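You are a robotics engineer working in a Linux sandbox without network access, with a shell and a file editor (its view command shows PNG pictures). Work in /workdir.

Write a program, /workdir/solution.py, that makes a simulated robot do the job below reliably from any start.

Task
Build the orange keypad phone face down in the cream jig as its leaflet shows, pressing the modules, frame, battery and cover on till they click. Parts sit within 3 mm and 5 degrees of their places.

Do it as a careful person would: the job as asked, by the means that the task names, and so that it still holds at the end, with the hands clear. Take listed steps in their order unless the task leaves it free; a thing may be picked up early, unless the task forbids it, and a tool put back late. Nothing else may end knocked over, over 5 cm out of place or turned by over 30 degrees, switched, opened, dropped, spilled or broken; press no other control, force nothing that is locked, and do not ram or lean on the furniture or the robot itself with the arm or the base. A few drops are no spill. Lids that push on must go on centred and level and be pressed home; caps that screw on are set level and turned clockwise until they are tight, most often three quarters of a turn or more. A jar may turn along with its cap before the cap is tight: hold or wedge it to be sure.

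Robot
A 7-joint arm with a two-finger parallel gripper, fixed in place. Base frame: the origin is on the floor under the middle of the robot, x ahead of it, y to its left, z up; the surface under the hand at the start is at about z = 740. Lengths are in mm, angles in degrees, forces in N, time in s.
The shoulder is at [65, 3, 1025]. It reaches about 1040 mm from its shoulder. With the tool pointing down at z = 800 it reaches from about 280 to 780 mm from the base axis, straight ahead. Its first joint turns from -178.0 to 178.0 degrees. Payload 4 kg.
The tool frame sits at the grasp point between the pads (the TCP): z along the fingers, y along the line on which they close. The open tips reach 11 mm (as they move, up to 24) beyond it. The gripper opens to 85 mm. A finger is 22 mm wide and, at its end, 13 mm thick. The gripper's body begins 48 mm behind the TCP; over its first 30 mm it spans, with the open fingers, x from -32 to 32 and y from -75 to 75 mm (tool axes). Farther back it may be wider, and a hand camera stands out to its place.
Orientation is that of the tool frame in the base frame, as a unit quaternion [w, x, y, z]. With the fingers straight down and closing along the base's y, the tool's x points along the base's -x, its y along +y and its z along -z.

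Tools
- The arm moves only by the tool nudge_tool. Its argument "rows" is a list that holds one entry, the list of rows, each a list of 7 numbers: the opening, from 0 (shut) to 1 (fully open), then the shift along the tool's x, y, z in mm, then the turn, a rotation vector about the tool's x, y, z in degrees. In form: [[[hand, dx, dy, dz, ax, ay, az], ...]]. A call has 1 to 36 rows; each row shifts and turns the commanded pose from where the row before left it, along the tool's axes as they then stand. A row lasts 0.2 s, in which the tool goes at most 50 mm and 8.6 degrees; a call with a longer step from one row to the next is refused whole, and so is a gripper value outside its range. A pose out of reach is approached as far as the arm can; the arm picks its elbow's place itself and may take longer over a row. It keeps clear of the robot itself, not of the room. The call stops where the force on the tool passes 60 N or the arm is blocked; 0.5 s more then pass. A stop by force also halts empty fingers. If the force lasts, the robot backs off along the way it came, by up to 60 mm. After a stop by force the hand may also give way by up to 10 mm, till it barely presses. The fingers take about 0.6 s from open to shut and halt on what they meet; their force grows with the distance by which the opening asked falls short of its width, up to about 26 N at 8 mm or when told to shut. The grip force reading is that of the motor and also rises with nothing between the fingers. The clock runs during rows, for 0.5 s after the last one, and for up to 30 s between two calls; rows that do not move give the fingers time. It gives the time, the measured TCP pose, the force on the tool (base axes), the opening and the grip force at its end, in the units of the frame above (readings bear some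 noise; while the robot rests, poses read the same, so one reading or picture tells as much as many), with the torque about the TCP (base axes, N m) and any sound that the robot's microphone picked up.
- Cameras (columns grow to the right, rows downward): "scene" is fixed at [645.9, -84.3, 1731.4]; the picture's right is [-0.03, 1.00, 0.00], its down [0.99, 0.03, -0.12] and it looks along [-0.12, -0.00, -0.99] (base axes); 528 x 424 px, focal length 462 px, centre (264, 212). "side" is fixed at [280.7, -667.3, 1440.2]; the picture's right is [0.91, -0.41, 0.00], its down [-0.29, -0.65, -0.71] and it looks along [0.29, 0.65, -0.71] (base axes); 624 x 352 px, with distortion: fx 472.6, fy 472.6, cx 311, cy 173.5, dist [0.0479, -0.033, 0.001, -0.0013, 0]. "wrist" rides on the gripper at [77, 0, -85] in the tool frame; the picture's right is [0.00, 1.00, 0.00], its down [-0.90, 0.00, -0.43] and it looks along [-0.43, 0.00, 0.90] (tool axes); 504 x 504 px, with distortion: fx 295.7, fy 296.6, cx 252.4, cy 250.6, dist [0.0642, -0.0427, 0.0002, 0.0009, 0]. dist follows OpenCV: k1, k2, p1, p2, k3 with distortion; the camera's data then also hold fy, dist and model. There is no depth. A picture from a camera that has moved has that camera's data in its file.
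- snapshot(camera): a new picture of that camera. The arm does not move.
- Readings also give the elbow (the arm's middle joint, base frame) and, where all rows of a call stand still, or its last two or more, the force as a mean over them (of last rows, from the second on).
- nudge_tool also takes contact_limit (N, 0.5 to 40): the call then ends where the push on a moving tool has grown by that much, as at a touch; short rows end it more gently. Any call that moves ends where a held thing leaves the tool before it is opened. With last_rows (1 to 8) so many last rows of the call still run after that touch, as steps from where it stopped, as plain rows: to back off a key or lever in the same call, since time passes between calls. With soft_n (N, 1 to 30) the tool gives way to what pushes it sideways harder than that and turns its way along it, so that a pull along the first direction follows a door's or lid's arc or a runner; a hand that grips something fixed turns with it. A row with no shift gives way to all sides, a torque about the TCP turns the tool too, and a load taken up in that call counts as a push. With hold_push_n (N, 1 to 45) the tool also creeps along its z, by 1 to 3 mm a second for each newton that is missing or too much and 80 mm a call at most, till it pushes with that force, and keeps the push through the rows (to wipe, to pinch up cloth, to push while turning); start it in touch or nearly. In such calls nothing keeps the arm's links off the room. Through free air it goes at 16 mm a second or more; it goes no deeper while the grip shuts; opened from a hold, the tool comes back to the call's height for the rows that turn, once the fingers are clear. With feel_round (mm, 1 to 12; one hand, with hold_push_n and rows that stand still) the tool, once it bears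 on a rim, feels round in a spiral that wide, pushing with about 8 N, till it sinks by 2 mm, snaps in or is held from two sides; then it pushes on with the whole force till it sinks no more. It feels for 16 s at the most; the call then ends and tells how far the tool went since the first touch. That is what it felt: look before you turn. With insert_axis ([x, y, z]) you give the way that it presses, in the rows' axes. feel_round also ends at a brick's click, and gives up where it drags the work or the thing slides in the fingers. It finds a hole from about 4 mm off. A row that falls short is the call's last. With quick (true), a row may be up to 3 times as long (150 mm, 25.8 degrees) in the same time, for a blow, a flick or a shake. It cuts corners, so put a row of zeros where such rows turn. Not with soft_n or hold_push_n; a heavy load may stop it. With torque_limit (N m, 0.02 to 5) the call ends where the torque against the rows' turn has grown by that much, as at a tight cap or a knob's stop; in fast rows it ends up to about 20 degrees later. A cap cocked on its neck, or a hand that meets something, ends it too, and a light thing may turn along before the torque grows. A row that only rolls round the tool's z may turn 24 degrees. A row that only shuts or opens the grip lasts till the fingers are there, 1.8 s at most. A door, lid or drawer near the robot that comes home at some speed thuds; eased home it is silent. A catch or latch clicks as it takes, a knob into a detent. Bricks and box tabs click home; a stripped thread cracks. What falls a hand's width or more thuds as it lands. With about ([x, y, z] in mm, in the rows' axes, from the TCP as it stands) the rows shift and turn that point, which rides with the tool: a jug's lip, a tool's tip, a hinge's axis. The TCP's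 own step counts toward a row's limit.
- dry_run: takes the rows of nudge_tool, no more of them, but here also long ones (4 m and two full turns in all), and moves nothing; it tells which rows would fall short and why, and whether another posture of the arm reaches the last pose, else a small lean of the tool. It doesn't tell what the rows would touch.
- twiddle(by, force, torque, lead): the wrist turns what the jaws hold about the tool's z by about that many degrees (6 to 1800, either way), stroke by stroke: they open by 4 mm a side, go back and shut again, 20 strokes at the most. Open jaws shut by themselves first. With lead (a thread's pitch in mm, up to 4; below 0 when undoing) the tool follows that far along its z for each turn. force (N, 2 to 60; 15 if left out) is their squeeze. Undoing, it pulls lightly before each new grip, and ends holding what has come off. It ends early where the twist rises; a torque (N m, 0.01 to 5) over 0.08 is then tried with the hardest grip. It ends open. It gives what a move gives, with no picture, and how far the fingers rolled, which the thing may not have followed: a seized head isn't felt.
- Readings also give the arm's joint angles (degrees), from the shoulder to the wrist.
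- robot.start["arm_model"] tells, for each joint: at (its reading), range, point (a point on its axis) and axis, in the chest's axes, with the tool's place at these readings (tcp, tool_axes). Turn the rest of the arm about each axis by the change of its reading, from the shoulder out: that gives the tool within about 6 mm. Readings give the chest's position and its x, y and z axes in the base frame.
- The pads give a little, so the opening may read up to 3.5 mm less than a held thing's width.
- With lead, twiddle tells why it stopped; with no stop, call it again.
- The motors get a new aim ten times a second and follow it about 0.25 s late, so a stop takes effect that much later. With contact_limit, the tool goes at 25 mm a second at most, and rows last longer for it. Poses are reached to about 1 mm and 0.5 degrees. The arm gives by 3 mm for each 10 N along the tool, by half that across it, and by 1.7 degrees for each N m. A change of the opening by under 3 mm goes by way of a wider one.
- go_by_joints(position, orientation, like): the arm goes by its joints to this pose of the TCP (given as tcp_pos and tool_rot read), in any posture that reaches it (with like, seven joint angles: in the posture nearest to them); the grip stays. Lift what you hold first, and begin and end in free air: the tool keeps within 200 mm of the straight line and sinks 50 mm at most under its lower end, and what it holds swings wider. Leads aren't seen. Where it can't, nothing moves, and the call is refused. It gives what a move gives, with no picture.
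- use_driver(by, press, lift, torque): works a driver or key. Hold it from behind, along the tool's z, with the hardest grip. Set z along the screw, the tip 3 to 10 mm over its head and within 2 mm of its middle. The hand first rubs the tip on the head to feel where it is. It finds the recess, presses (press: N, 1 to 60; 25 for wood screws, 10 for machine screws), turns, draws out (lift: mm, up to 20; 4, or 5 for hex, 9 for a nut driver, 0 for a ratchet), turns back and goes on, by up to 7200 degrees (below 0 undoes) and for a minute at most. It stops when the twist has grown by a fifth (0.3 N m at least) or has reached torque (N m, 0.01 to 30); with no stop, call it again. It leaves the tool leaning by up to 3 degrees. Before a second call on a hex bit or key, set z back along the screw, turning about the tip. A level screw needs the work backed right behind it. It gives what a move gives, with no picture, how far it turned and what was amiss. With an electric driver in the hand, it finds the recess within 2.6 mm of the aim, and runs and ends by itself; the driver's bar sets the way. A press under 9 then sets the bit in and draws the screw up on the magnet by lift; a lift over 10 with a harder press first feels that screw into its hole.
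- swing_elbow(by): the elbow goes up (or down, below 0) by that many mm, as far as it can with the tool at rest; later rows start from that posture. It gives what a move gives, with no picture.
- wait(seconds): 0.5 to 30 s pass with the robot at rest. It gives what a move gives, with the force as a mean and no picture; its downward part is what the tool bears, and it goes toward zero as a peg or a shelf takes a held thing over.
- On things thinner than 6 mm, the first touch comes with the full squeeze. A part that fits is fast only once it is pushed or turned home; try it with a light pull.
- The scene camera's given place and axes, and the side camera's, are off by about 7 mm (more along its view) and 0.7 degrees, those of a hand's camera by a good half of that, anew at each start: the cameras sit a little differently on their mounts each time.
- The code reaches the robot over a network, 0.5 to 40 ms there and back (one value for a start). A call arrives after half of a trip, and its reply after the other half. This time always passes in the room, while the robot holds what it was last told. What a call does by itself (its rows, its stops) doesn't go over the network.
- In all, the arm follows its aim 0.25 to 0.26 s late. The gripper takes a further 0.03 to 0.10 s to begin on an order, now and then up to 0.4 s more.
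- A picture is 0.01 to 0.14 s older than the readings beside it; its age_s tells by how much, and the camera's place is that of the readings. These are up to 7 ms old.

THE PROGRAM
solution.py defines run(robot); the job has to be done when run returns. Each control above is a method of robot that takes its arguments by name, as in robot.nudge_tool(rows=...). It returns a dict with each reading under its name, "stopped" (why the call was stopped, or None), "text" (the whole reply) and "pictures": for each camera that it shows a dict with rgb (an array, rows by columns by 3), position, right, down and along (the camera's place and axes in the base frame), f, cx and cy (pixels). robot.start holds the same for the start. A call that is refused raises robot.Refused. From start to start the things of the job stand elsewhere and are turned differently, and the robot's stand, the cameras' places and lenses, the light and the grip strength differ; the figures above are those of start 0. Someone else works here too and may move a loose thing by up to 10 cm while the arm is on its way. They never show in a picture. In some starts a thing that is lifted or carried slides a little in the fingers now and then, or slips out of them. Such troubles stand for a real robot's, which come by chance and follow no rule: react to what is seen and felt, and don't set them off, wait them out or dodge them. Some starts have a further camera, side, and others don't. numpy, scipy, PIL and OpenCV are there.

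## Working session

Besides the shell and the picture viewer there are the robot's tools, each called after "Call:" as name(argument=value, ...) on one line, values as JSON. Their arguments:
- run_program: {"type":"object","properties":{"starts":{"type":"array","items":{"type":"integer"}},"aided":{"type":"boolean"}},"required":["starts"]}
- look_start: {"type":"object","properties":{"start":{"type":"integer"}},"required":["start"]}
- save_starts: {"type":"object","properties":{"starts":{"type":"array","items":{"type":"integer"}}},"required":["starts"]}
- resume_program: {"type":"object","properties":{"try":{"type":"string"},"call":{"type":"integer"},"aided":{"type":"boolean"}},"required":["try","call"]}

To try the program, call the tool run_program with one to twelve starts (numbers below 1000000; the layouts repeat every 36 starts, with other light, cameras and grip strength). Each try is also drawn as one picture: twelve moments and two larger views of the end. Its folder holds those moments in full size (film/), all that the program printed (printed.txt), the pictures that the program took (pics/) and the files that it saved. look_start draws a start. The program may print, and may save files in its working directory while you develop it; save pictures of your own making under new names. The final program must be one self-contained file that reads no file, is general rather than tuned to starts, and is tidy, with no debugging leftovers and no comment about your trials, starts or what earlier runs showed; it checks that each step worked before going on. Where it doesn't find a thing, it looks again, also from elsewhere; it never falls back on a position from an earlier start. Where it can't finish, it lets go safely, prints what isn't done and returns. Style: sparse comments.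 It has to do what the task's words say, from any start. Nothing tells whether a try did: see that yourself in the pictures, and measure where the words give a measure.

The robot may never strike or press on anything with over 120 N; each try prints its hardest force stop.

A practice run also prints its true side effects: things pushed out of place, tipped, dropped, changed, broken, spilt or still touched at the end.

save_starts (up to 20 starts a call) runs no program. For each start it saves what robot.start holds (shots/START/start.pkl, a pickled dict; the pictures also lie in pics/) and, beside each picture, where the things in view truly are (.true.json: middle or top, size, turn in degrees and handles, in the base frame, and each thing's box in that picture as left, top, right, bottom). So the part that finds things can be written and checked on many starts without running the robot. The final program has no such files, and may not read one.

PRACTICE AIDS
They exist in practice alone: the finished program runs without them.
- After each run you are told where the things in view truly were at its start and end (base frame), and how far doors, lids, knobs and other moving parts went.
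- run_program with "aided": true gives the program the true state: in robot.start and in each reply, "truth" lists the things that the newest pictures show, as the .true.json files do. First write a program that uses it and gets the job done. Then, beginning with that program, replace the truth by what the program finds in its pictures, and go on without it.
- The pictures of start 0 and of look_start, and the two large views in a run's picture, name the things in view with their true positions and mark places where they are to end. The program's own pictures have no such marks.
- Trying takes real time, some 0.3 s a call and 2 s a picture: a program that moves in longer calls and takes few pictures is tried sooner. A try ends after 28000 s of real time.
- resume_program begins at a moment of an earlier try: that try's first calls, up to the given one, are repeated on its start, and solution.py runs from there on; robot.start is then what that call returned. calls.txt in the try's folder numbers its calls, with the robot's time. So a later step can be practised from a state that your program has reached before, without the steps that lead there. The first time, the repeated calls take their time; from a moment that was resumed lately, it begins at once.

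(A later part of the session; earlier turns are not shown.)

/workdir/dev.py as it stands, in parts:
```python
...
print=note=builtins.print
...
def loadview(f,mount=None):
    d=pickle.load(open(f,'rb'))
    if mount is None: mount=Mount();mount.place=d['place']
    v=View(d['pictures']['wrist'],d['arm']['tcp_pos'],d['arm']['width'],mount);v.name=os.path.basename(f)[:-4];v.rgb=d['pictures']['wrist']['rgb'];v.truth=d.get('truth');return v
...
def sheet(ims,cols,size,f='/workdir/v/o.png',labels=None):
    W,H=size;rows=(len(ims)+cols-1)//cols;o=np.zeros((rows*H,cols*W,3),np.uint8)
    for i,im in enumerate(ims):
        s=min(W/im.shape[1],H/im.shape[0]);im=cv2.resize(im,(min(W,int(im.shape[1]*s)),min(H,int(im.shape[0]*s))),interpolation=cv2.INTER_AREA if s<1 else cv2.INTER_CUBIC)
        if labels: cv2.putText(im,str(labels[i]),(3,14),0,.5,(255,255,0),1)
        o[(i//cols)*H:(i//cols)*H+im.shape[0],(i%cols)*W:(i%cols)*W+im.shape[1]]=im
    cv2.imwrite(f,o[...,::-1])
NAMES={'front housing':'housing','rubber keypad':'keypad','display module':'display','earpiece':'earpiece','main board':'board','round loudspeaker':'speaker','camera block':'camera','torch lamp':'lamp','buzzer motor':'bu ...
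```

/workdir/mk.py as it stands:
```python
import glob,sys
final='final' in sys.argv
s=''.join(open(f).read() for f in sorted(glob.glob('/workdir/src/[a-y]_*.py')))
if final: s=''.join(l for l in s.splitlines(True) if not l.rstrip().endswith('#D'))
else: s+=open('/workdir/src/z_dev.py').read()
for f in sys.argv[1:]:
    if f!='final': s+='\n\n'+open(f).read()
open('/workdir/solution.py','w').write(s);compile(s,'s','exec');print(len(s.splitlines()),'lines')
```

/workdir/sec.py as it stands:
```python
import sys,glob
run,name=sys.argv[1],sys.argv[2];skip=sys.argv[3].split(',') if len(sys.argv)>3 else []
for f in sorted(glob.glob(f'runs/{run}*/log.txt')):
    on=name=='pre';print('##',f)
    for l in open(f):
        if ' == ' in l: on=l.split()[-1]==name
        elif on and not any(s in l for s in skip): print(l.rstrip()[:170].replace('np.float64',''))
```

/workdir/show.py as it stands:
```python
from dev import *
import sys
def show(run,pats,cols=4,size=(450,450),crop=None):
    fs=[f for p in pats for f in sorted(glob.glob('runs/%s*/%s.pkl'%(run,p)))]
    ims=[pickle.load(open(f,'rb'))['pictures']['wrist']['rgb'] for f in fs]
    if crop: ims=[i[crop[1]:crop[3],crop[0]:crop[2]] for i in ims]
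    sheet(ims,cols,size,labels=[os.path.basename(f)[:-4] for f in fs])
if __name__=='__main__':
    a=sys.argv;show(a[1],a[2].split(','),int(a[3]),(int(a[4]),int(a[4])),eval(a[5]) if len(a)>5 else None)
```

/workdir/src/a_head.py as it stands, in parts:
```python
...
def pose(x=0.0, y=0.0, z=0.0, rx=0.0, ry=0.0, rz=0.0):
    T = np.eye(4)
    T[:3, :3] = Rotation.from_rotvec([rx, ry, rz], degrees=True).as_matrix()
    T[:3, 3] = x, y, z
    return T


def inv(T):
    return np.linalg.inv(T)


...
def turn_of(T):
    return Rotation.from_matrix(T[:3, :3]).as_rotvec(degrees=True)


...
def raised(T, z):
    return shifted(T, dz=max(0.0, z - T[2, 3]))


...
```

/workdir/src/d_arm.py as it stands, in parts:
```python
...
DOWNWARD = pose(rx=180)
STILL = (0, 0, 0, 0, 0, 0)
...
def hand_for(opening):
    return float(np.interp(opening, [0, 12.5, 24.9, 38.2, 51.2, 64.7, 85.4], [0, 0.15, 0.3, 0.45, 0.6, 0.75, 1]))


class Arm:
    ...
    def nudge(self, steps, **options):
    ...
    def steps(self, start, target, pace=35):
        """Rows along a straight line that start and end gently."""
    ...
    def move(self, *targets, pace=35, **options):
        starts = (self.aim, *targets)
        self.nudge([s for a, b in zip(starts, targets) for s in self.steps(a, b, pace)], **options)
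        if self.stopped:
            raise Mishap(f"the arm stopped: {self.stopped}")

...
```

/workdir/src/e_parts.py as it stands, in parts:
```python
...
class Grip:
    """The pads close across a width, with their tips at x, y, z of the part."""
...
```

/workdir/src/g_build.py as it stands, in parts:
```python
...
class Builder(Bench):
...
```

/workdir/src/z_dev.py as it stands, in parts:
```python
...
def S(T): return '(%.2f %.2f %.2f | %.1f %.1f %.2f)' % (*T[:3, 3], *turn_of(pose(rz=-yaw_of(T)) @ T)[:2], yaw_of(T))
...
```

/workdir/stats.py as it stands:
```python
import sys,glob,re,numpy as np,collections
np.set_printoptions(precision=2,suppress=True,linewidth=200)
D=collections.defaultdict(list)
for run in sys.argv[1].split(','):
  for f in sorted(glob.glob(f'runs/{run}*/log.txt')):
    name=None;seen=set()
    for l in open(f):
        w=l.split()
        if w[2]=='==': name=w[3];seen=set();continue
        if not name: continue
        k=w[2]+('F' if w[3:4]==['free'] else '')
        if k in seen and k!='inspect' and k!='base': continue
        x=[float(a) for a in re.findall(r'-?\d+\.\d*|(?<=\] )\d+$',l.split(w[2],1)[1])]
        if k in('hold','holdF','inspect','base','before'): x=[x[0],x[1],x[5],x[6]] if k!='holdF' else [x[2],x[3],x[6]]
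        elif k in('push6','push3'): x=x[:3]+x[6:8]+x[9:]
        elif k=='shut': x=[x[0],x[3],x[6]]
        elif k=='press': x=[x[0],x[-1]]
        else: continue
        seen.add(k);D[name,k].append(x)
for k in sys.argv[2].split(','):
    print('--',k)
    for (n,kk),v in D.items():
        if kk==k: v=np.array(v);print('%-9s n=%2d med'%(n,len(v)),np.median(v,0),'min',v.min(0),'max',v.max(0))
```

```bash
cd /workdir && python sec.py 025 display sight,stereo,cand,measured | awk '/^##/{n=0} {n++; if(n<26)print}' | cut -c1-140 | awk '/start59|start60|start55|start56/{p=1} /start57|start58|start6[1-6]/{p=0} p'; python stats.py 025 push6,press,inspect
```

```text
## runs/025_start55/log.txt
 164 p031   grip (0, 0, 0, 0.6, 40, 0, True) 0.3
 167 p032   before (-0.25 -0.24 0.00 | 0.0 0.0 0.05) 0.98
 173 p032   shut 40.2 [-0.1  -0.26  1.35] [ 0.36 -0.01 -0.89]
 178 p033   hold (0.05 0.09 -0.00 | -0.0 -0.0 -0.04) 0.87 40.2
 178 p033   hold free (0.01 0.15 0.15 | 0.5 0.0 -0.02) 0.9
 202 p033   hover (0.12 -0.15 3.80 | -0.2 0.2 0.02)
 204 p033   push3 (0.22 0.05 1.20 | -0.2 0.2 0.02) [-0.42  0.09  2.9 ]
 205 p033   push6 (0.32 0.15 1.00 | -0.2 0.2 0.02) [-0.96  0.44  5.42] 0
 213 p034   inspect (0.37 0.04 0.00 | 0.0 0.0 -0.29) 0.99 0.81
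 213 p034   base housing (0.40 0.38 0.00 | 0.0 0.0 -0.17) 0.98
 216 p034   press 4 0.1 [-1.15 -0.22  3.77] 0
 223 p035   inspect (0.13 -0.45 0.00 | 0.0 0.0 -0.06) 0.99 0.82
 223 p035   base housing (0.26 -0.26 0.00 | 0.0 0.0 -0.02) 0.97
## runs/025_start56/log.txt
 180 p031   grip (0, 0, 0, 0.6, 40, 0, True) 0.3
 183 p032   before (-0.04 -0.29 0.00 | 0.0 0.0 -0.12) 0.98
 193 p032   shut 40.0 [-0.04  0.11  0.08] [-0.04  0.17 -0.39]
 198 p033   hold (-0.09 -0.22 0.00 | 0.0 -0.0 -0.22) 0.88 40.0
 198 p033   hold free (0.00 0.32 0.45 | 0.2 0.0 -0.01) 0.83
 216 p033   hover (-0.13 -0.50 4.50 | -0.1 0.1 -0.09)
 218 p033   push3 (-0.13 0.10 1.30 | -0.1 0.1 -0.09) [-0.65  0.26  2.88]
 219 p033   push6 (-0.13 0.14 1.10 | -0.0 0.1 -0.09) [-1.19  0.36  5.4 ] 0
 227 p034   inspect (-0.07 0.03 0.00 | 0.0 0.0 0.05) 0.99 0.79
 227 p034   base housing (0.00 0.12 0.00 | 0.0 0.0 0.02) 0.99
 230 p034   press 4 -0.2 [-1.22  0.29  3.96] 0
 237 p035   inspect (0.21 -0.22 0.00 | 0.0 0.0 0.02) 0.98 0.79
 237 p035   base housing (0.21 -0.10 0.00 | 0.0 0.0 -0.04) 0.99
## runs/025_start59/log.txt
 194 p031   grip (0, 0, 0, 0.6, 40, 0, True) 0.3
 197 p032   before (-0.26 0.06 0.00 | 0.0 0.0 -0.06) 0.94
 204 p032   shut 39.8 [ 0.08 -0.04 -0.03] [ 0.01  0.29 -0.29]
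 215 p034   grip (-90, 0, 0, 0.6, 46, 0, False) 5.0
 218 p035   before (-0.34 0.34 0.00 | 0.0 0.0 -0.00) 0.88
 228 p035   shut 46.2 [-0.07 -0.02  0.06] [ 0.39  0.16 -0.07]
 234 p035   down (0.65 -0.58 0.10 | 0.1 -0.1 0.11) 46.2
 245 p037   grip (0, 0, 0, 0.6, 40, 0, True) 0.3
 248 p038   before (-0.18 0.22 0.00 | 0.0 0.0 -0.11) 0.93
 253 p038   shut 40.0 [-0.12 -0.14  0.06] [ 0.14 -0.59  0.01]
 258 p039   hold (0.11 0.04 0.00 | -0.0 0.0 -0.22) 0.91 40.0
 258 p039   hold free (0.00 0.02 -0.01 | 0.3 0.0 0.01) 0.92
 266 p039   hover (-0.33 -0.14 4.30 | -0.0 0.2 0.01)
 267 p039   push3 (-0.28 -0.09 1.80 | 0.1 0.1 0.01) [-0.68  0.03  2.31]
 268 p039   push6 (-0.38 -0.09 1.60 | 0.1 0.1 0.01) [-1.72 -0.2   5.51] 0
 276 p040   inspect (-0.14 -0.13 0.00 | 0.0 0.0 0.14) 0.99 0.85
 276 p040   base housing (0.15 2.03 0.00 | 0.0 0.0 0.13) 0.92
 279 p040   press 4 0.0 [ 0.17 -0.25  3.8 ] 0
 286 p041   inspect (-0.19 -2.44 0.00 | 0.0 0.0 -0.13) 0.97 0.86
 286 p041 PRINT the display is not home yet
 292 p043   grip (0, 0, 0, 0.6, 40, 0, True) 26.9
 295 p044   before (0.02 0.20 0.00 | -0.0 -0.0 0.03) 0.95
 307 p044   shut 38.5 [-0.26  0.17  3.38] [ 0.67 -0.65 -3.46]
 309 p044 PRINT the display slipped out
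## runs/025_start60/log.txt
 190 p031   grip (0, 0, 0, 0.6, 40, 0, True) 0.3
 193 p032   before (0.15 -0.57 0.00 | 0.0 0.0 0.01) 0.93
 199 p032   shut 40.0 [ 0.1  -0.01 -0.02] [ 0.33  0.33 -0.09]
 204 p033   hold (0.12 0.31 0.00 | -0.0 0.0 0.07) 0.86 40.0
 204 p033   hold free (0.02 0.47 0.79 | -0.1 0.0 0.02) 0.8
 206 p033   hover (-0.11 -0.07 4.20 | -0.0 -0.1 0.17)
 208 p033   push3 (0.09 0.08 1.50 | 0.1 -0.1 0.17) [0.42 0.3  2.95]
 209 p033   push6 (0.09 0.32 1.30 | 0.2 -0.1 0.17) [-0.82  0.39  5.41] 0
 217 p034   inspect (0.13 -0.49 0.00 | 0.0 0.0 -0.24) 0.94 0.85
 217 p034   base housing (0.05 1.80 0.00 | 0.0 0.0 -0.03) 0.83
 220 p034   press 4 -0.2 [-1.2   0.17  4.02] 0
 227 p035   inspect (-0.06 -2.28 0.00 | 0.0 0.0 -0.22) 0.84 0.86
 227 p035 PRINT the display is not home yet
 236 p038   inspect (0.01 -2.29 0.00 | 0.0 0.0 -0.01) 0.96 0.85
 236 p038   grip (0, 0, 0, 0.6, 40, 0, True) 28.4
 239 p039   before (0.14 -0.13 0.00 | -0.0 0.0 -0.29) 0.94
 243 p039   shut 31.2 [-0.46 -2.33  4.99] [ 1.18  3.   -3.32]
 246 p039 PRINT the grip on the display missed
 254 p041   grip (0, 0, 0, 0.6, 40, 0, True) 31.0
 257 p042   before (0.23 0.00 0.00 | -0.0 -0.0 -0.20) 0.91
 262 p042   shut 34.2 [-0.07 -0.38  3.66] [ 0.06  2.14 -3.66]
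 265 p042 PRINT the grip on the display missed
 276 p045   inspect (-0.40 -1.75 0.00 | 0.0 0.0 -0.23) 0.95 0.86
 276 p045   base housing (-0.18 0.26 0.00 | 0.0 0.0 -0.09) 0.67
-- push6
housing   n=12 med [ 0.03  0.14 -0.1  -1.25  0.13  0.  ] min [-0.64 -0.34 -0.4  -2.01 -1.82  0.  ] max [0.36 0.55 0.1  1.29 0.54 0.  ]
keypad    n=12 med [-0.1   0.32  1.9  -1.33 -0.03  0.  ] min [-0.34 -0.45  1.6  -1.72 -0.8   0.  ] max [ 0.46  0.83  2.4  -0.4   0.39  0.  ]
display   n=11 med [ 0.07  0.14  1.5  -1.61 -0.01  0.  ] min [-0.47 -0.96  1.   -2.   -1.55  0.  ] max [ 0.38  0.39  1.9  -0.82  0.44  0.  ]
earpiece  n= 9 med [ 0.05  0.55  3.4  -0.9   0.04  0.  ] min [-0.33 -0.52  2.9  -1.28 -0.45  0.  ] max [ 0.4   1.21  3.8  -0.52  0.16  0.  ]
board     n= 9 med [-0.12  0.18  0.   -1.01  0.21  0.  ] min [-0.56 -0.86 -0.7  -1.41 -0.25  0.  ] max [ 0.28  0.64  2.9  -0.21  0.44  0.  ]
speaker   n= 9 med [ 0.16 -0.03 -0.1  -1.24 -0.02  1.  ] min [-0.03 -0.6  -0.3  -1.96 -0.19  0.  ] max [ 0.43  0.73  0.1  -0.69  0.4   1.  ]
buzzer    n= 9 med [ 0.15  0.25  1.4  -1.28 -0.06  0.  ] min [-0.21 -0.34  0.8  -1.49 -0.28  0.  ] max [ 0.33  0.95  1.8  -0.71  0.46  0.  ]
camera    n= 9 med [ 0.14  0.44  0.1  -1.11  0.09  1.  ] min [-0.55 -0.25 -0.29 -1.52 -0.41  0.  ] max [ 0.47  0.84  0.41 -0.62  0.6   1.  ]
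lamp      n= 9 med [-0.15  0.11 -0.1  -0.9   0.08  1.  ] min [-0.44 -0.5  -0.3  -2.18 -0.4   1.  ] max [ 0.18  0.81  2.02 -0.46  0.34  1.  ]
frame     n= 9 med [ 0.15  0.36 -0.02 -0.87 -0.08  1.  ] min [-0.46 -0.57 -0.74 -2.65 -1.44  0.  ] max [0.97 0.75 0.43 0.18 0.2  1.  ]
battery   n= 8 med [-0.07 -0.08  1.   -0.83  0.04  0.  ] min [-0.44 -0.33  0.3  -1.62 -0.28  0.  ] max [ 0.22  0.13  1.61 -0.63  0.58  1.  ]
cover     n= 9 med [-0.08 -0.09 -0.3  -0.86  0.25  1.  ] min [-0.35 -0.3  -0.7  -1.54 -0.23  0.  ] max [0.5  0.3  0.09 0.2  0.54 1.  ]
-- press
keypad    n=12 med [0. 0.] min [-0.2  0. ] max [0.3 0. ]
display   n=11 med [0. 0.] min [-0.2  0. ] max [0.4 0. ]
earpiece  n= 9 med [-0.1  0. ] min [-0.4  0. ] max [0.2 0. ]
board     n= 9 med [0. 0.] min [-0.1  0. ] max [0.2 0. ]
buzzer    n= 9 med [0.3 1. ] min [0.1 1. ] max [0.6 1. ]
camera    n= 4 med [-0.15  1.  ] min [-0.2  1. ] max [-0.  1.]
battery   n= 7 med [-0.2  1. ] min [-0.5  0. ] max [4.5 1. ]
speaker   n= 1 med [-0.2  1. ] min [-0.2  1. ] max [-0.2  1. ]
cover     n= 1 med [-0.6  1. ] min [-0.6  1. ] max [-0.6  1. ]
-- inspect
housing   n=12 med [-0.06 -0.11 -0.01  0.86] min [-0.25 -0.35 -0.27  0.74] max [0.65 0.4  0.31 0.92]
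keypad    n=24 med [ 0.09 -0.11 -0.05  0.99] min [-0.73 -0.78 -0.26  0.96] max [0.76 0.68 0.53 1.  ]
display   n=29 med [ 0.03 -0.17 -0.01  0.98] min [-0.4  -2.44 -0.34  0.56] max [0.43 1.98 0.35 1.  ]
earpiece  n=18 med [-0.04  0.15  0.04  0.8 ] min [-0.58 -0.65 -0.35  0.68] max [0.34 1.89 0.42 1.  ]
board     n=18 med [-0.06  0.15  0.03  0.79] min [-0.7  -0.91 -0.26  0.7 ] max [0.59 1.14 0.59 0.87]
speaker   n=10 med [0.12 0.07 0.   1.  ] min [-0.31 -0.88 -0.    1.  ] max [ 0.78  0.59 -0.    1.  ]
buzzer    n=20 med [-0.04 -0.51 -0.33  0.7 ] min [-0.93 -2.05 -2.54  0.59] max [0.73 2.17 6.04 0.87]
camera    n=13 med [-0.02  0.17 -0.23  0.85] min [-0.64 -0.55 -1.28  0.65] max [0.78 0.93 0.56 0.98]
lamp      n= 9 med [-0.14 -0.09  0.    0.96] min [-0.48 -0.64  0.    0.88] max [0.6  0.37 0.   1.  ]
frame     n= 9 med [ 0.02  0.19 -0.01  0.92] min [-0.51 -0.68 -0.33  0.87] max [0.8  0.53 0.24 0.93]
battery   n=16 med [-0.09 -0.4  -0.01  0.82] min [-0.82 -1.04 -0.33  0.47] max [0.82 0.19 1.4  0.89]
cover     n=10 med [-0.07 -0.03  0.04  0.94] min [-0.63 -0.23 -0.5   0.87] max [0.66 0.28 0.3  0.96]
```

```bash
cd /workdir && cat > t6.py <<'E'
from dev import *
ims=[]
for run,n in (('025_start59','040'),('025_start60','034'),('025_start56','034')):
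    v=loadview(f'runs/{run}/{n}.pkl')
    tr={t['name'] if 'name' in t else '':t for t in v.truth}
    print([ (k,t.get('middle') or t.get('top'),t.get('turn')) for k,t in tr.items() if 'housing' in k or 'display' in k or 'jig' in k or 'keypad' in k])
    ims.append(cv2.resize(v.rgb[0:440,100:400],None,fx=2,fy=2,interpolation=cv2.INTER_CUBIC))
sheet(ims,3,(600,880))
E
python t6.py
```

```text
[('front housing', None, None), ('rubber keypad', None, None), ('display module', None, None), ('keypad phone leaflet', None, None)]
[('front housing', None, None), ('rubber keypad', None, None), ('display module', None, None)]
[('front housing', None, None), ('rubber keypad', None, None), ('display module', None, None), ('keypad phone leaflet', None, None)]
```

View /workdir/v/o.png

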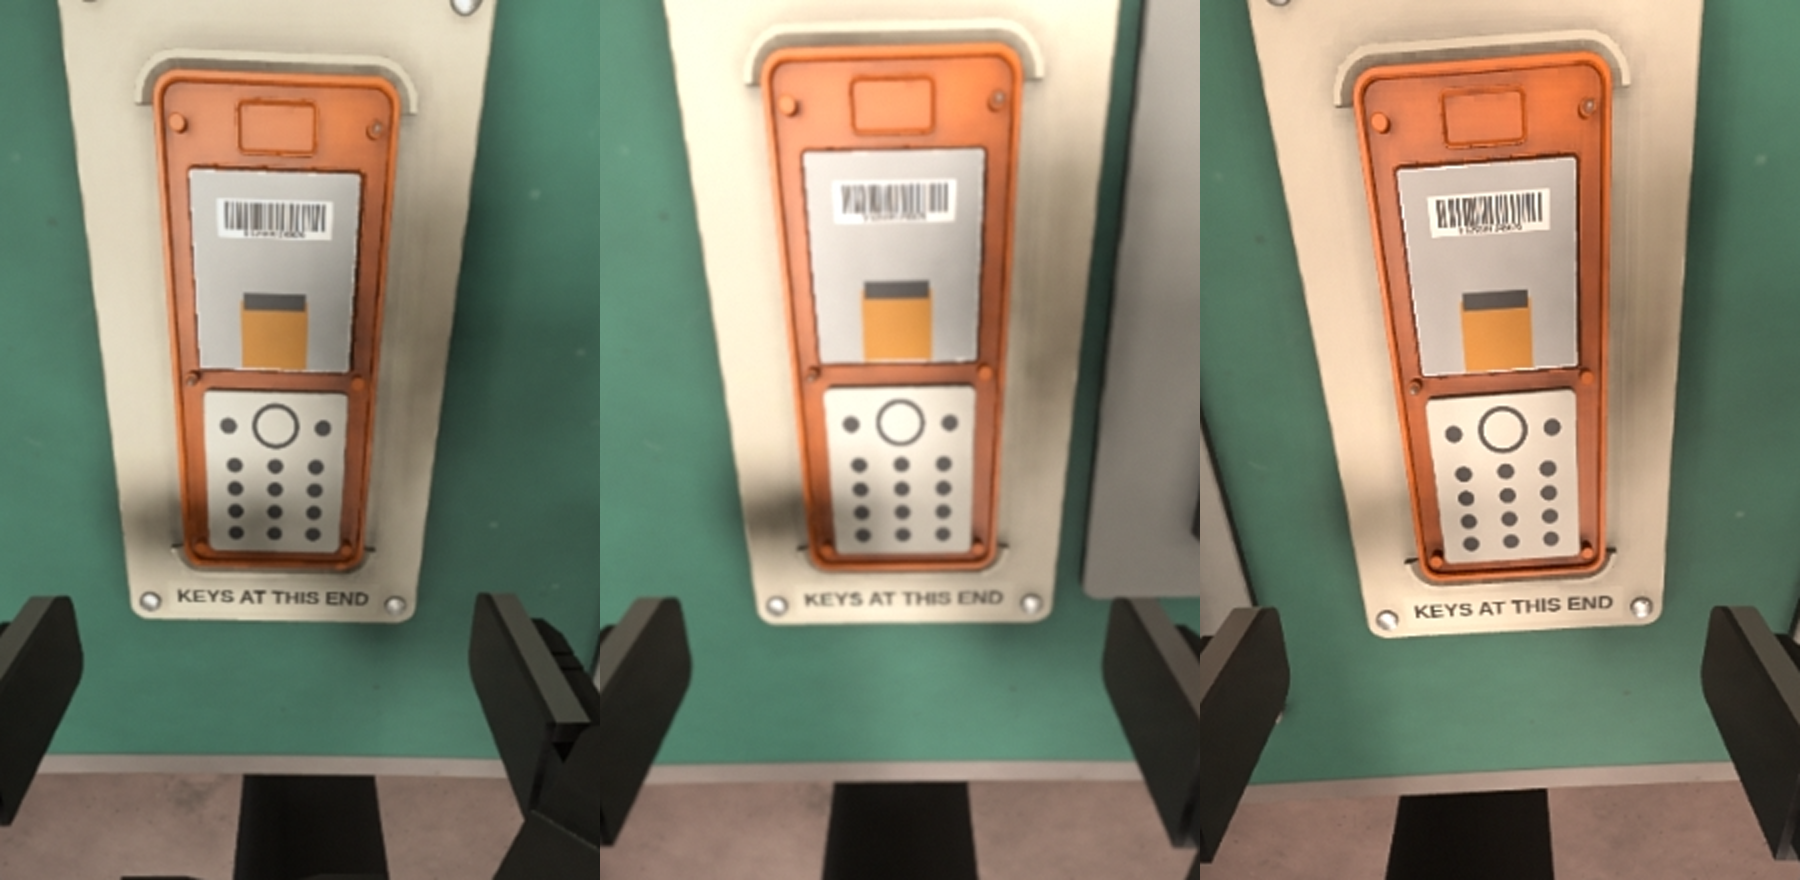

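```bash
cd /workdir && python sec.py 025 buzzer sight,stereo,cand,measured | awk '/start58|start66/{p=1;print;next} /^##/{p=0} p' | cut -c1-130; python sec.py 025 battery sight,stereo,cand,measured | awk '/start66|start55/{p=1;print;next} /^##/{p=0} p' | cut -c1-130;  python sec.py 025 frame sight,stereo,cand,measured | awk '/start66|start55/{p=1;print;next} /^##/{p=0} p' | cut -c1-130
```

```text
## runs/025_start58/log.txt
 405 p057   grip (0, 0, 0, 0.7, 18.2, 0, True) 0.0
 408 p058   before (-0.09 -0.15 0.00 | 0.0 0.0 -0.00) 0.65
 413 p058   shut 18.0 [ 0.1   0.13 -0.12] [ 0.64 -0.15  0.62]
 418 p059   hold (0.14 0.03 -0.00 | 0.0 0.0 0.00) 0.64 18.0
 436 p059   hover (0.23 -0.04 3.40 | 0.2 -0.0 0.07)
 437 p059   push3 (0.28 -0.04 1.80 | 0.2 0.1 0.07) [-0.15  0.55  2.39]
 438 p059   push6 (0.33 0.06 1.80 | 0.2 -0.0 0.07) [-0.71  0.46  5.45] 0
 446 p060   inspect (0.41 -2.05 0.00 | 0.0 0.0 -1.09) 0.59 0.42
 446 p060 PRINT the buzzer is not home yet
 455 p063   inspect (0.39 1.76 0.00 | 0.0 0.0 -0.16) 0.61 0.42
 455 p063   base board (0.27 -0.90 0.00 | 0.0 0.0 0.31) 0.68
 457 p063     ! ['heard: snap'] None [510.9 -65.4 785.2] 0.1
 458 p063   press 4 0.2 [-0.41  0.08  3.83] 1
 465 p064   inspect (0.32 -0.00 0.00 | 0.0 0.0 0.05) 0.67 0.47
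 465 p064   base board (0.24 -0.01 0.00 | 0.0 0.0 0.19) 0.73
## runs/025_start66/log.txt
 341 p054   grip (0, 0, 0, 0.7, 18.2, 0, True) 0.0
 344 p055   before (-0.01 0.04 0.00 | 0.0 0.0 0.00) 0.76
 348 p055   shut 17.9 [ 0.   -0.17 -0.07] [ 0.16 -0.2   0.12]
 353 p056   hold (0.20 -0.40 0.00 | 0.0 -0.0 0.00) 0.59 17.9
 372 p056   hover (0.29 -0.40 3.80 | 0.1 -0.0 0.09)
 373 p056   push3 (-0.11 0.15 1.30 | 0.2 -0.0 0.09) [-0.23 -0.14  2.31]
 374 p056   push6 (-0.21 0.25 1.20 | 0.2 -0.0 0.09) [-0.8  -0.06  5.31] 0
 382 p057   inspect (0.41 2.17 0.00 | 0.0 0.0 -0.04) 0.67 0.45
 382 p057 PRINT the buzzer is not home yet
 391 p060   inspect (0.36 -1.14 0.00 | 0.0 0.0 -0.20) 0.7 0.49
 391 p060   base board (0.25 -0.42 0.00 | 0.0 0.0 0.09) 0.78
 393 p060     ! ['heard: snap'] None [511.  -65.2 785.2] 0.0
 394 p060   press 4 0.3 [-0.6   0.35  4.14] 1
 401 p061   inspect (-0.52 0.02 0.00 | 0.0 0.0 -0.31) 0.65 0.49
 401 p061   base board (-0.25 0.06 0.00 | 0.0 0.0 -0.29) 0.86
## runs/025_start55/log.txt
 646 p089   grip (0, 0, 0, 5.4, 39.8, 0, True) 0.0
 649 p090   before (-0.23 -0.04 0.00 | 0.0 0.0 0.10) 0.86
 654 p090   shut 40.0 [-0.29  0.01 -0.07] [-0.66 -0.14  0.64]
 659 p091   hold (-0.04 0.25 -0.00 | 0.0 0.0 -0.12) 0.86 40.0
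 659 p091   hold free (0.08 0.59 0.69 | 0.8 0.0 -0.11) 0.85
 665 p091   hover (-0.13 -0.18 7.71 | 0.6 -0.1 0.03)
 667 p091   push3 (-0.03 -0.18 3.91 | 0.6 -0.1 0.03) [-0.21 -0.08  2.3 ]
 668 p091   push6 (-0.09 -0.08 1.61 | 0.6 -0.0 0.03) [-0.82  0.17  4.26] 0
 676 p092   inspect (-0.22 -0.94 0.00 | 0.0 0.0 -0.05) 0.74 0.73
 676 p092   base frame (-0.04 -0.03 0.00 | 0.0 0.0 -0.24) 0.87
 678 p092     ! ['heard: snap'] None [597.1 -16.  791.3] 0.0
 679 p092   press 4 -0.3 [-0.98  0.07  4.23] 1
 686 p093   inspect (0.34 -0.06 0.00 | 0.0 0.0 0.29) 0.87 0.74
 686 p093   base frame (0.09 0.17 0.00 | 0.0 0.0 -0.01) 0.85
## runs/025_start66/log.txt
 526 p078   grip (0, 0, 0, 5.4, 39.8, 0, True) 0.0
 529 p079   before (0.14 -0.12 0.00 | 0.0 0.0 0.10) 0.9
 540 p079   shut 40.2 [ 0.05 -0.18 -0.04] [-0.62  0.22 -0.07]
 545 p080   hold (0.25 -0.05 0.00 | 0.0 -0.0 0.16) 0.79 40.2
 545 p080   hold free (-0.02 0.28 0.49 | -0.2 0.0 0.00) 0.81
 549 p080   hover (0.12 -0.32 8.20 | -0.5 0.0 0.01)
 552 p080   push3 (0.02 -0.07 3.50 | -0.4 0.0 0.01) [-0.02 -0.04  2.38]
 554 p080   push6 (0.22 0.13 0.90 | -0.4 0.0 0.01) [-0.63  0.11  5.33] 0
 562 p081   inspect (0.14 -0.44 0.00 | 0.0 0.0 0.17) 0.88 0.77
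 562 p081   base frame (0.04 0.14 0.00 | 0.0 0.0 -0.07) 0.9
 564 p081     ! ['heard: snap'] None [547.4 -65.5 791.4] 0.0
 565 p081   press 4 -0.2 [-0.12 -0.36  3.89] 1
 572 p082   inspect (-0.31 -0.14 0.00 | 0.0 0.0 0.15) 0.82 0.76
 572 p082   base frame (-0.21 -0.09 0.00 | 0.0 0.0 0.00) 0.87
## runs/025_start55/log.txt
 578 p080   under (738.59 201.30 748.59 | -3.2 -0.1 -101.54) 0.42
 578 p080   grip (0, 0, -20, 6.0, 56, 0, True) 1.1
 581 p081   before (-0.03 -0.14 0.00 | -0.0 -0.0 0.03) 0.89
 588 p081   shut 56.0 [-0.1  -0.07  0.03] [-0.51  0.36 -0.33]
 593 p082   hold (-0.84 1.56 0.00 | -0.0 -0.0 1.14) 0.47 56.0
 593 p082   hold free (0.43 -1.33 -1.70 | -2.9 -0.0 -0.54) 0.58
 593 p082 PRINT the frame has slid in the fingers
 598 p082   down (0.11 -0.18 2.71 | 0.3 0.0 -0.21) 56.0
 609 p084   under (579.43 233.96 746.66 | -2.0 -1.5 77.52) 0.59
 609 p084   grip (0, 0, 0, 6.0, 56, 0, True) 0.0
 612 p085   before (0.20 -0.09 -0.00 | 0.0 0.0 0.13) 0.81
 616 p085   shut 55.8 [0.01 0.05 0.  ] [0.14 0.2  0.12]
 621 p086   hold (0.01 -0.18 -0.00 | 0.0 0.0 -0.04) 0.84 55.8
 621 p086   hold free (0.01 0.25 0.03 | 0.5 0.0 -0.05) 0.85
 629 p086   hover (0.18 -0.12 6.95 | -0.2 -0.1 0.13)
 631 p086     ! ['heard: snap'] None [615.6 -15.5 778.4] 55.8
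 631 p086   push3 (-0.32 -0.57 -0.45 | -0.0 0.1 0.13) [-1.09 -0.09  2.31]
 632 p086   push6 (-0.32 -0.57 -0.55 | -0.0 0.1 0.13) [-2.   -0.08  5.55] 1
 640 p087   inspect (-0.26 -0.48 0.00 | 0.0 0.0 0.14) 0.9 0.71
 640 p087   base frame (-0.26 -0.48 0.00 | 0.0 0.0 0.14) 0.9
## runs/025_start66/log.txt
 486 p073   under (716.22 157.92 748.47 | 3.5 0.2 89.88) 0.56
 486 p073   grip (0, 0, 0, 6.0, 56, 0, True) 0.0
 489 p074   before (0.18 -0.00 0.00 | -0.0 0.0 0.06) 0.87
 493 p074   shut 55.9 [0.12 0.05 0.08] [-0.38  0.08 -0.04]
 498 p075   hold (0.24 -0.03 -0.00 | -0.0 0.0 0.29) 0.83 55.9
 498 p075   hold free (-0.04 0.03 -0.40 | 0.5 0.0 -0.05) 0.83
 509 p075   hover (-0.14 -0.52 6.89 | -0.0 0.3 -0.19)
 511 p075   push3 (0.47 0.43 0.49 | 0.1 0.3 -0.19) [-0.1  -0.03  2.56]
 512 p075     ! ['heard: snap'] None [564.5 -65.  778.8] 55.9
 512 p075   push6 (0.97 0.07 -0.21 | -0.0 -0.1 -0.19) [-0.07 -1.29  4.83] 1
 520 p076   inspect (0.69 0.01 0.00 | 0.0 0.0 -0.10) 0.93 0.81
 520 p076   base frame (0.69 0.01 0.00 | 0.0 0.0 -0.10) 0.93
```

```bash
cd /workdir && cat > t6.py <<'E'
from dev import *
for d in sorted(glob.glob('runs/025*')):
    f=sorted(glob.glob(d+'/[0-9]*.pkl'))[-1]
    t=pickle.load(open(f,'rb'))['truth']
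    if d.endswith('55'): print(t[:3]); print([x['name'] for x in t]); print(os.listdir(d)[:0],[x for x in os.listdir(d) if not x.endswith('pkl')])
    print(d,[(NAMES[x['name']],[v for k,v in x.items() if k in('middle','top','centre','center','pos')][0][2]) for x in t if x['name'] in NAMES])
E
python t6.py
```

```text
[{'name': 'front housing', 'centre': [615.0, -16.0, 753.0], 'size': [56.0, 128.0, 10.0], 'yaw': -90.0, 'tilt': 0, 'foot_top_z': [748.0, 758.0]}, {'name': 'rubber keypad', 'centre': [583.0, -16.0, 751.0], 'size': [40.0, 50.0, 6.0], 'yaw': -90.0, 'tilt': 0, 'foot_top_z': [748.0, 754.0]}, {'name': 'display module', 'centre': [637.0, -16.0, 752.0], 'size': [40.0, 46.0, 4.0], 'yaw': -90.0, 'tilt': 0, 'foot_top_z': [750.0, 754.0]}]
['front housing', 'rubber keypad', 'display module', 'earpiece', 'main board', 'round loudspeaker', 'camera block', 'torch lamp', 'buzzer motor', 'middle frame', 'block battery', 'battery cover', 'shell board', 'module board', 'power bank sleeve', 'keypad phone leaflet']
[] ['log.txt', 'film', 'calls.txt', 'solution.py', 'printed.txt', 'pics', 'film.png']
runs/025_start55 [('housing', 753.0), ('keypad', 751.0), ('display', 752.0), ('earpiece', 752.0), ('board', 756.0), ('speaker', 759.0), ('camera', 760.0), ('lamp', 760.0), ('buzzer', 759.0), ('frame', 760.0), ('battery', 763.0), ('cover', 767.0)]
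runs/025_start56 [('housing', 753.0), ('keypad', 751.0), ('display', 752.0), ('earpiece', 752.0), ('board', 756.0), ('speaker', 759.0), ('camera', 760.0), ('lamp', 760.0), ('buzzer', 759.0), ('frame', 760.0), ('battery', 763.0), ('cover', 767.0)]
runs/025_start57 [('housing', 753.0), ('keypad', 751.0), ('display', 752.0), ('earpiece', 752.0), ('board', 756.0), ('speaker', 759.0), ('camera', 760.0), ('lamp', 760.0), ('buzzer', 759.0), ('frame', 760.0), ('battery', 763.0), ('cover', 767.0)]
runs/025_start58 [('housing', 753.0), ('keypad', 751.0), ('display', 752.0), ('board', 756.0), ('speaker', 759.0), ('camera', 760.0), ('lamp', 760.0), ('frame', 760.0), ('battery', 763.0), ('cover', 767.0)]
runs/025_start59 [('housing', 753.0), ('keypad', 751.0), ('display', 752.0), ('earpiece', 754.0), ('board', 754.0), ('speaker', 755.0), ('camera', 756.0), ('lamp', 756.0), ('buzzer', 755.0), ('frame', 756.0), ('battery', 757.0), ('cover', 754.0)]
runs/025_start60 [('housing', 753.0), ('keypad', 751.0), ('display', 752.0), ('earpiece', 754.0), ('board', 754.0), ('speaker', 755.0), ('camera', 756.0), ('lamp', 756.0), ('buzzer', 755.0), ('frame', 756.0), ('battery', 757.0), ('cover', 754.0)]
runs/025_start61 [('housing', 753.0), ('keypad', 751.0), ('display', 752.0), ('earpiece', 752.0), ('board', 756.0), ('speaker', 759.0), ('camera', 760.0), ('lamp', 760.0), ('buzzer', 759.0), ('frame', 760.0), ('battery', 763.0), ('cover', 767.0)]
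runs/025_start62 [('housing', 753.0), ('keypad', 751.0), ('display', 752.0), ('earpiece', 752.0), ('board', 756.0), ('speaker', 759.0), ('camera', 760.0), ('lamp', 760.0), ('buzzer', 759.0), ('frame', 760.0), ('battery', 763.0), ('cover', 767.0)]
runs/025_start63 [('housing', 753.0), ('keypad', 751.0), ('display', 752.0), ('earpiece', 752.0), ('board', 756.0), ('speaker', 759.0), ('camera', 760.0), ('lamp', 760.0), ('buzzer', 759.0), ('frame', 760.0), ('battery', 763.0), ('cover', 767.0)]
runs/025_start64 [('housing', 753.0), ('keypad', 751.0), ('display', 753.0), ('earpiece', 749.0), ('board', 754.0), ('speaker', 755.0), ('camera', 756.0), ('lamp', 756.0), ('buzzer', 755.0), ('frame', 755.0), ('battery', 757.0), ('cover', 754.0)]
runs/025_start65 [('housing', 753.0), ('keypad', 751.0), ('display', 752.0), ('earpiece', 752.0), ('board', 756.0), ('speaker', 759.0), ('camera', 760.0), ('lamp', 760.0), ('buzzer', 759.0), ('frame', 760.0), ('battery', 763.0), ('cover', 767.0)]
runs/025_start66 [('housing', 753.0), ('keypad', 751.0), ('display', 752.0), ('earpiece', 752.0), ('board', 756.0), ('speaker', 759.0), ('camera', 760.0), ('lamp', 760.0), ('buzzer', 759.0), ('frame', 761.0), ('battery', 764.0), ('cover', 768.0)]
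```

```bash
cd /workdir && python sec.py 025_start64 display sight,stereo | cut -c1-170 | head -90
```

```text
## runs/025_start64/log.txt
 176 p031   measured display (564.26 -251.23 752.00 | 0.0 0.0 -90.57) 0.93 0.89
 176 p031   grip (0, 0, 0, 0.6, 40, 0, True) 0.3
 179 p032   before (-0.36 0.30 0.00 | 0.0 0.0 0.01) 0.99
 186 p032   shut 40.1 [0.23 0.08 0.11] [-0.41  0.05  0.21]
 189 p032     ! ['stopped in row 13: the held thing left the tool; the commanded pose is now the measured one'] stopped in row 13: the held thing left the tool; the comma
 189 p032 PRINT the arm stopped: stopped in row 13: the held thing left the tool; the commanded pose is now the measured one
 197 p034   measured display (602.20 -149.01 752.00 | 0.0 0.0 -176.57) 0.12 0.5
 203 p036   cand display [((0.72), '(570.88 -233.99 745.88 | 1.9 -17.4 -88.04)'), ((0.16), '(630.52 -13.73 746.25 | 1.6 3.0 90.72)')]
 209 p038   measured display (573.95 -233.35 752.35 | 2.3 -23.9 -87.61) 0.84 0.85
 209 p038   grip (0, 0, 0, 0.6, 40, 0, True) 0.0
 210 p038 PRINT the display is out of reach this way
 218 p040   measured display (573.78 -233.52 751.92 | 0.9 -19.1 -88.05) 0.93 0.86
 218 p040   grip (0, 0, 0, 0.6, 40, 0, True) 3.0
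 219 p040 PRINT the display is out of reach this way
 227 p042   measured display (573.86 -233.61 751.94 | 0.6 -19.5 -87.96) 0.86 0.85
 227 p042   grip (0, 0, 0, 0.6, 40, 0, True) 6.0
 230 p043   before (-0.20 0.23 0.00 | 0.0 0.0 0.13) 0.98
 231 p043     ! ["stopped in row 5: the force on the tool changed by as much as was asked; the commanded pose now lies on the row's line, as far along as the tool got"] s
 231 p043 PRINT the arm stopped: stopped in row 5: the force on the tool changed by as much as was asked; the commanded pose now lies on the row's line, as far along as t
 239 p045   measured display (573.83 -233.61 751.72 | 0.8 -19.2 -88.01) 0.75 0.86
 239 p045   grip (0, 0, 0, 1.9000000000000001, 40, -8, False) 6.7
 242 p046   before (-0.32 -0.10 0.00 | 0.0 -0.0 0.09) 0.99
 285 p046     ! ['stopped in row 8: the held thing left the tool; the commanded pose is now the measured one'] stopped in row 8: the held thing left the tool; the command
 285 p046   shut 31.2 [ 0.14 10.32 16.82] [-2.46  4.54  1.54]
 288 p046 PRINT the grip on the display missed
 296 p048   measured display (570.50 -243.89 750.53 | 0.2 -14.9 -88.06) 0.94 0.91
 296 p048   grip (0, 0, 0, 1.9000000000000001, 40, 8, False) 6.7
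 299 p049   before (-0.08 0.09 -0.00 | 0.0 0.0 -0.05) 0.95
 334 p049   shut 31.6 [-0.87  3.69  9.28] [ 2.18 -0.93 -1.62]
 337 p049 PRINT the grip on the display missed
 345 p051   measured display (572.96 -245.14 749.88 | 0.0 -12.9 -83.42) 0.88 0.9
 345 p051   grip (0, 0, 0, 0.6, 40, 0, True) 9.0
 348 p052   before (-0.28 0.08 -0.00 | -0.0 0.0 -0.09) 0.98
 349 p052     ! ["stopped in row 4: the force on the tool changed by as much as was asked; the commanded pose now lies on the row's line, as far along as the tool got"] s
 349 p052 PRINT the arm stopped: stopped in row 4: the force on the tool changed by as much as was asked; the commanded pose now lies on the row's line, as far along as t
 357 p054   measured display (572.57 -244.35 749.61 | 0.1 -13.4 -83.65) 0.89 0.88
 357 p054   grip (0, 0, 0, 1.9000000000000001, 40, -8, False) 9.7
 360 p055   before (0.28 0.31 0.00 | 0.0 0.0 0.01) 0.98
 361 p055     ! ["stopped in row 4: the force on the tool changed by as much as was asked; the commanded pose now lies on the row's line, as far along as the tool got"] s
 361 p055 PRINT the arm stopped: stopped in row 4: the force on the tool changed by as much as was asked; the commanded pose now lies on the row's line, as far along as t
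 369 p057   measured display (572.56 -243.73 749.60 | 0.0 -13.2 -83.86) 0.9 0.89
 369 p057   grip (0, 0, 0, 1.9000000000000001, 40, 8, False) 9.7
 372 p058   before (-0.32 -0.17 0.00 | 0.0 0.0 -0.10) 0.95
 402 p058   shut 32.6 [-1.53  6.03 10.4 ] [ 1.97 -2.47 -2.69]
 405 p058 PRINT the grip on the display missed
 413 p060   measured display (574.94 -250.45 751.12 | 1.1 -16.2 -87.30) 0.89 0.88
 413 p060   grip (0, 0, 0, 0.6, 40, 0, True) 12.0
 414 p060 PRINT the display is out of reach this way
 416 p060 PRINT Stopped: the display could not be fitted. Not fitted: display, earpiece, board, speaker, buzzer, camera, lamp, frame, battery, cover.
```

```bash
cd /workdir && sed -n 205,222p runs/025_start64/calls.txt | cut -c1-330; python sec.py 025_start63 pre sight,stereo,under | cut -c1-190 | tail -32; cat kin.py | head -60
```

```text
205 375.7 s wait
206 375.7 s snapshot
207 379.7 s nudge_tool
208 380.8 s wait
209 380.8 s snapshot
210 386.6 s nudge_tool
211 387.7 s nudge_tool
212 389.1 s nudge_tool
213 393.6 s nudge_tool
214 394.6 s wait
215 394.6 s snapshot
216 397.2 s nudge_tool
217 398.2 s wait
218 398.2 s snapshot
219 404.1 s nudge_tool
220 405.2 s nudge_tool
221 406.5 s nudge_tool
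222 410.7 s nudge_tool
  19 p006   cand battery [(0.8, '(561.65 -247.60 752.00 | 0.0 0.0 -80.38)'), (0.32, '(578.41 -244.63 752.00 | 0.0 0.0 99.69)')]
  31 p010 calibrated [-2.44  2.01 -1.07] [0.36 0.63 0.23] 0.94 11 ['(469.92 -177.78 751.49 | 0.0 0.0 -81.19)', '(477.80 -257.68 752.08 | 0.0 0.0 -88.19)', '(562.39 -249.0
  31 p010   cand cover [(0.68, '(681.76 111.78 752.00 | 0.0 0.0 -85.05)'), (0.32, '(514.80 189.54 752.00 | 0.0 0.0 -85.07)')]
  31 p010   cand housing [(0.82, '(514.62 188.22 752.00 | 0.0 0.0 -85.18)'), (0.26, '(681.55 112.25 752.00 | 0.0 0.0 94.96)')]
  31 p010   cand board [(0.66, '(522.52 98.70 752.00 | 0.0 0.0 -86.86)'), (0.22, '(469.30 256.11 752.00 | 0.0 0.0 -89.71)')]
  31 p010   cand speaker [(0.74, '(545.01 -170.64 752.00 | 0.0 0.0 -83.23)'), (0.09, '(376.47 -127.79 752.00 | 0.0 0.0 -83.23)')]
  31 p010   cand lamp [(0.9, '(643.38 -252.72 752.00 | 0.0 0.0 -83.23)'), (0.32, '(486.01 -176.17 752.00 | 0.0 0.0 -83.23)')]
  31 p010   cand camera [(0.68, '(638.72 -201.77 752.00 | 0.0 0.0 -80.59)'), (0.16, '(401.70 -157.78 752.00 | 0.0 0.0 -98.29)')]
  31 p010   cand earpiece [(0.55, '(603.18 -149.40 752.00 | 0.0 0.0 -78.41)'), (0.21, '(653.17 -145.99 752.00 | 0.0 0.0 -90.30)')]
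  31 p010   cand buzzer [(0.53, '(653.22 -144.71 752.00 | 0.0 0.0 -88.80)'), (0.18, '(641.14 -195.58 752.00 | 0.0 0.0 -83.30)')]
  31 p010   cand jig [((0.88), '(564.91 -15.70 740.00 | 0.0 0.0 -89.79)'), ((0.45), '(597.74 -15.23 740.00 | 0.0 0.0 -89.83)')]
  31 p010   cand frame [((0.74), '(735.53 218.07 748.48 | 1.2 -11.5 -171.61)'), ((0.4), '(730.46 245.50 750.04 | 2.7 12.4 9.87)')]
  31 p010 stock {'keypad': '(469.92 -177.78 751.49 | 0.0 0.0 -81.19)', 'display': '(477.80 -257.68 752.08 | 0.0 0.0 -88.19)', 'battery': '(562.39 -249.02 752.00 | 0.0 0.0
  31 p010 nest ['(674.05 201.66 752.00 | 0.0 0.0 -85.18)', '(673.81 202.68 752.00 | 0.0 0.0 -84.86)', '(674.00 201.44 752.00 | 0.0 0.0 -85.05)']
  37 p012   measured frame (735.81 217.50 747.48 | 1.6 -11.0 -171.67) 0.93 0.74
  37 p012   grip (90, 0, -55.2, 8.4, 17.5, 12, False) 16.3
  38 p012 PRINT the frame is out of reach this way
  46 p014   measured frame (735.73 217.64 747.06 | 1.4 -11.3 -171.63) 0.89 0.74
  46 p014   grip (90, 0, -55.2, 8.4, 17.5, 12, False) 20.3
  47 p014 PRINT the frame is out of reach this way
  55 p016   measured frame (735.85 217.62 747.21 | 1.5 -11.1 -171.68) 0.95 0.77
  55 p016   grip (90, 0, -55.2, 8.4, 17.5, 12, False) 22.9
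  56 p016 PRINT the frame is out of reach this way
  64 p018   measured frame (735.96 217.75 747.41 | 1.6 -11.0 -171.63) 0.93 0.77
  64 p018   grip (90, 0, -55.2, 8.4, 17.5, 12, False) 25.4
  67 p019   before (0.05 0.02 0.00 | -0.0 0.0 -0.08) 0.91
  71 p019   shut 17.5 [ 0.03 -0.07  0.16] [ 0.72 -0.   -0.17]
  78 p019   down (-0.84 0.71 1.15 | 0.1 -0.2 0.14) 17.5
  89 p021   measured frame (675.49 202.31 748.82 | -3.3 -0.8 -85.14) 0.94 0.79
  95 p023   measured jig (565.06 -15.49 740.00 | 0.0 0.0 -89.91) 0.9 0.85
  97 p024   label 0.22 0.03
 100 p024   touch -0.0
import pickle,numpy as np
from scipy.spatial.transform import Rotation as Rot
from scipy.optimize import least_squares
from base import *
def model(d):
    m=d['arm_model']; return m,np.array(d['chest position'])
def fk(m,q,pts=False):
    R=np.eye(3);t=np.zeros(3);P=[]
    for a,p,q0,qi in zip(m['axis'],m['point'],m['at'],q):
        a=np.array(a)/np.linalg.norm(a);p=np.array(p)
        P.append((R@p+t,R@a))
        Ri=Rot.from_rotvec(a*np.radians(qi-q0)).as_matrix()
        t=R@(p-Ri@p)+t;R=R@Ri
    if pts: return P
    return R@np.array(m['tcp'])+t,R@np.array(m['tool_axes']).T
if __name__=='__main__':
    np.set_printoptions(precision=2,suppress=True)
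    for i in (0,1,3):
        d=pickle.load(open(f'shots/{i}/start.pkl','rb'));m,c=model(d)
        for p,a in fk(m,[0]*7,True): print(p,a)
        print(fk(m,[0]*7))
    for tgt in [(450,0,775),(600,0,775),(600,200,850),(780,0,775),(800,0,775),(760,250,775),(700,350,775),(600,-330,775),(770,0,850)]:
        R=Rz(180)@DOWN
        def res(q):
            p,Q=fk(m,q); return np.r_[p+c-tgt,300*Rot.from_matrix(Q.T@R).as_rotvec(),0.01*q[2]]
        s=least_squares(res,[0,40,0,80,0,60,0],bounds=np.array(m['range']).T)
        print(tgt,s.x,s.fun[:3],np.degrees(s.fun[3:6]/300))
```

```bash
cd /workdir && python show.py 025_start64 038,043,046,060 4 480
```

```text
(no output)
```

View /workdir/v/o.png

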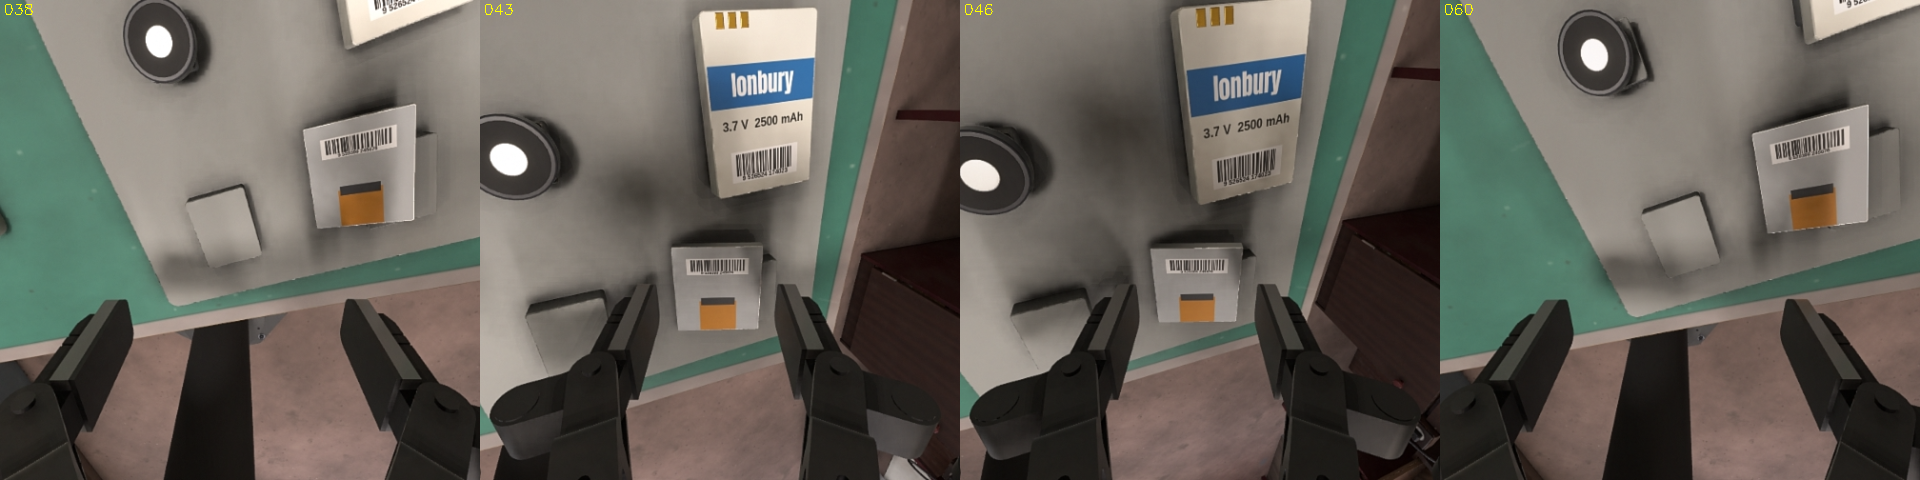

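```bash
cd /workdir && cat > x7.py <<'E'
def run(robot):
    b = Builder(robot); arm = b.arm
    T = pose(573.95,-233.35,752.35, rz=-87.61) @ pose(rx=2.3, ry=-23.9)
    g = Grip(0,0,0,0.6,40,0,True)
    arm.hand = hand_for(51)
    approach = T @ g.tool @ pose(z=-10)
    builtins.print(S(arm.pose@DOWNWARD), arm.reply['joint angles'])
    r = robot.dry_run(rows=[[[arm.hand,*(inv(arm.aim)@approach)[:3,3],*turn_of(inv(arm.aim)@approach)]]])
    builtins.print({k:v for k,v in r.items() if k!='pictures'})
    rows = [s for a, c in zip((arm.aim, raised(approach,830)), (raised(approach,830), approach)) for s in arm.steps(a, c, 35)]
    builtins.print(len(rows))
    arm.nudge(rows)
    builtins.print(arm.reply['text'])
    builtins.print(S(inv(approach)@arm.pose))
    arm.nudge([STILL]*3)
    builtins.print(S(inv(approach)@arm.pose), arm.reply['joint angles'])
    for k in range(3):
        arm.move(approach)
        builtins.print(S(inv(approach)@arm.pose), arm.reply['joint angles'], arm.force)
E
python mk.py x7.py
```

```text
1286 lines
```

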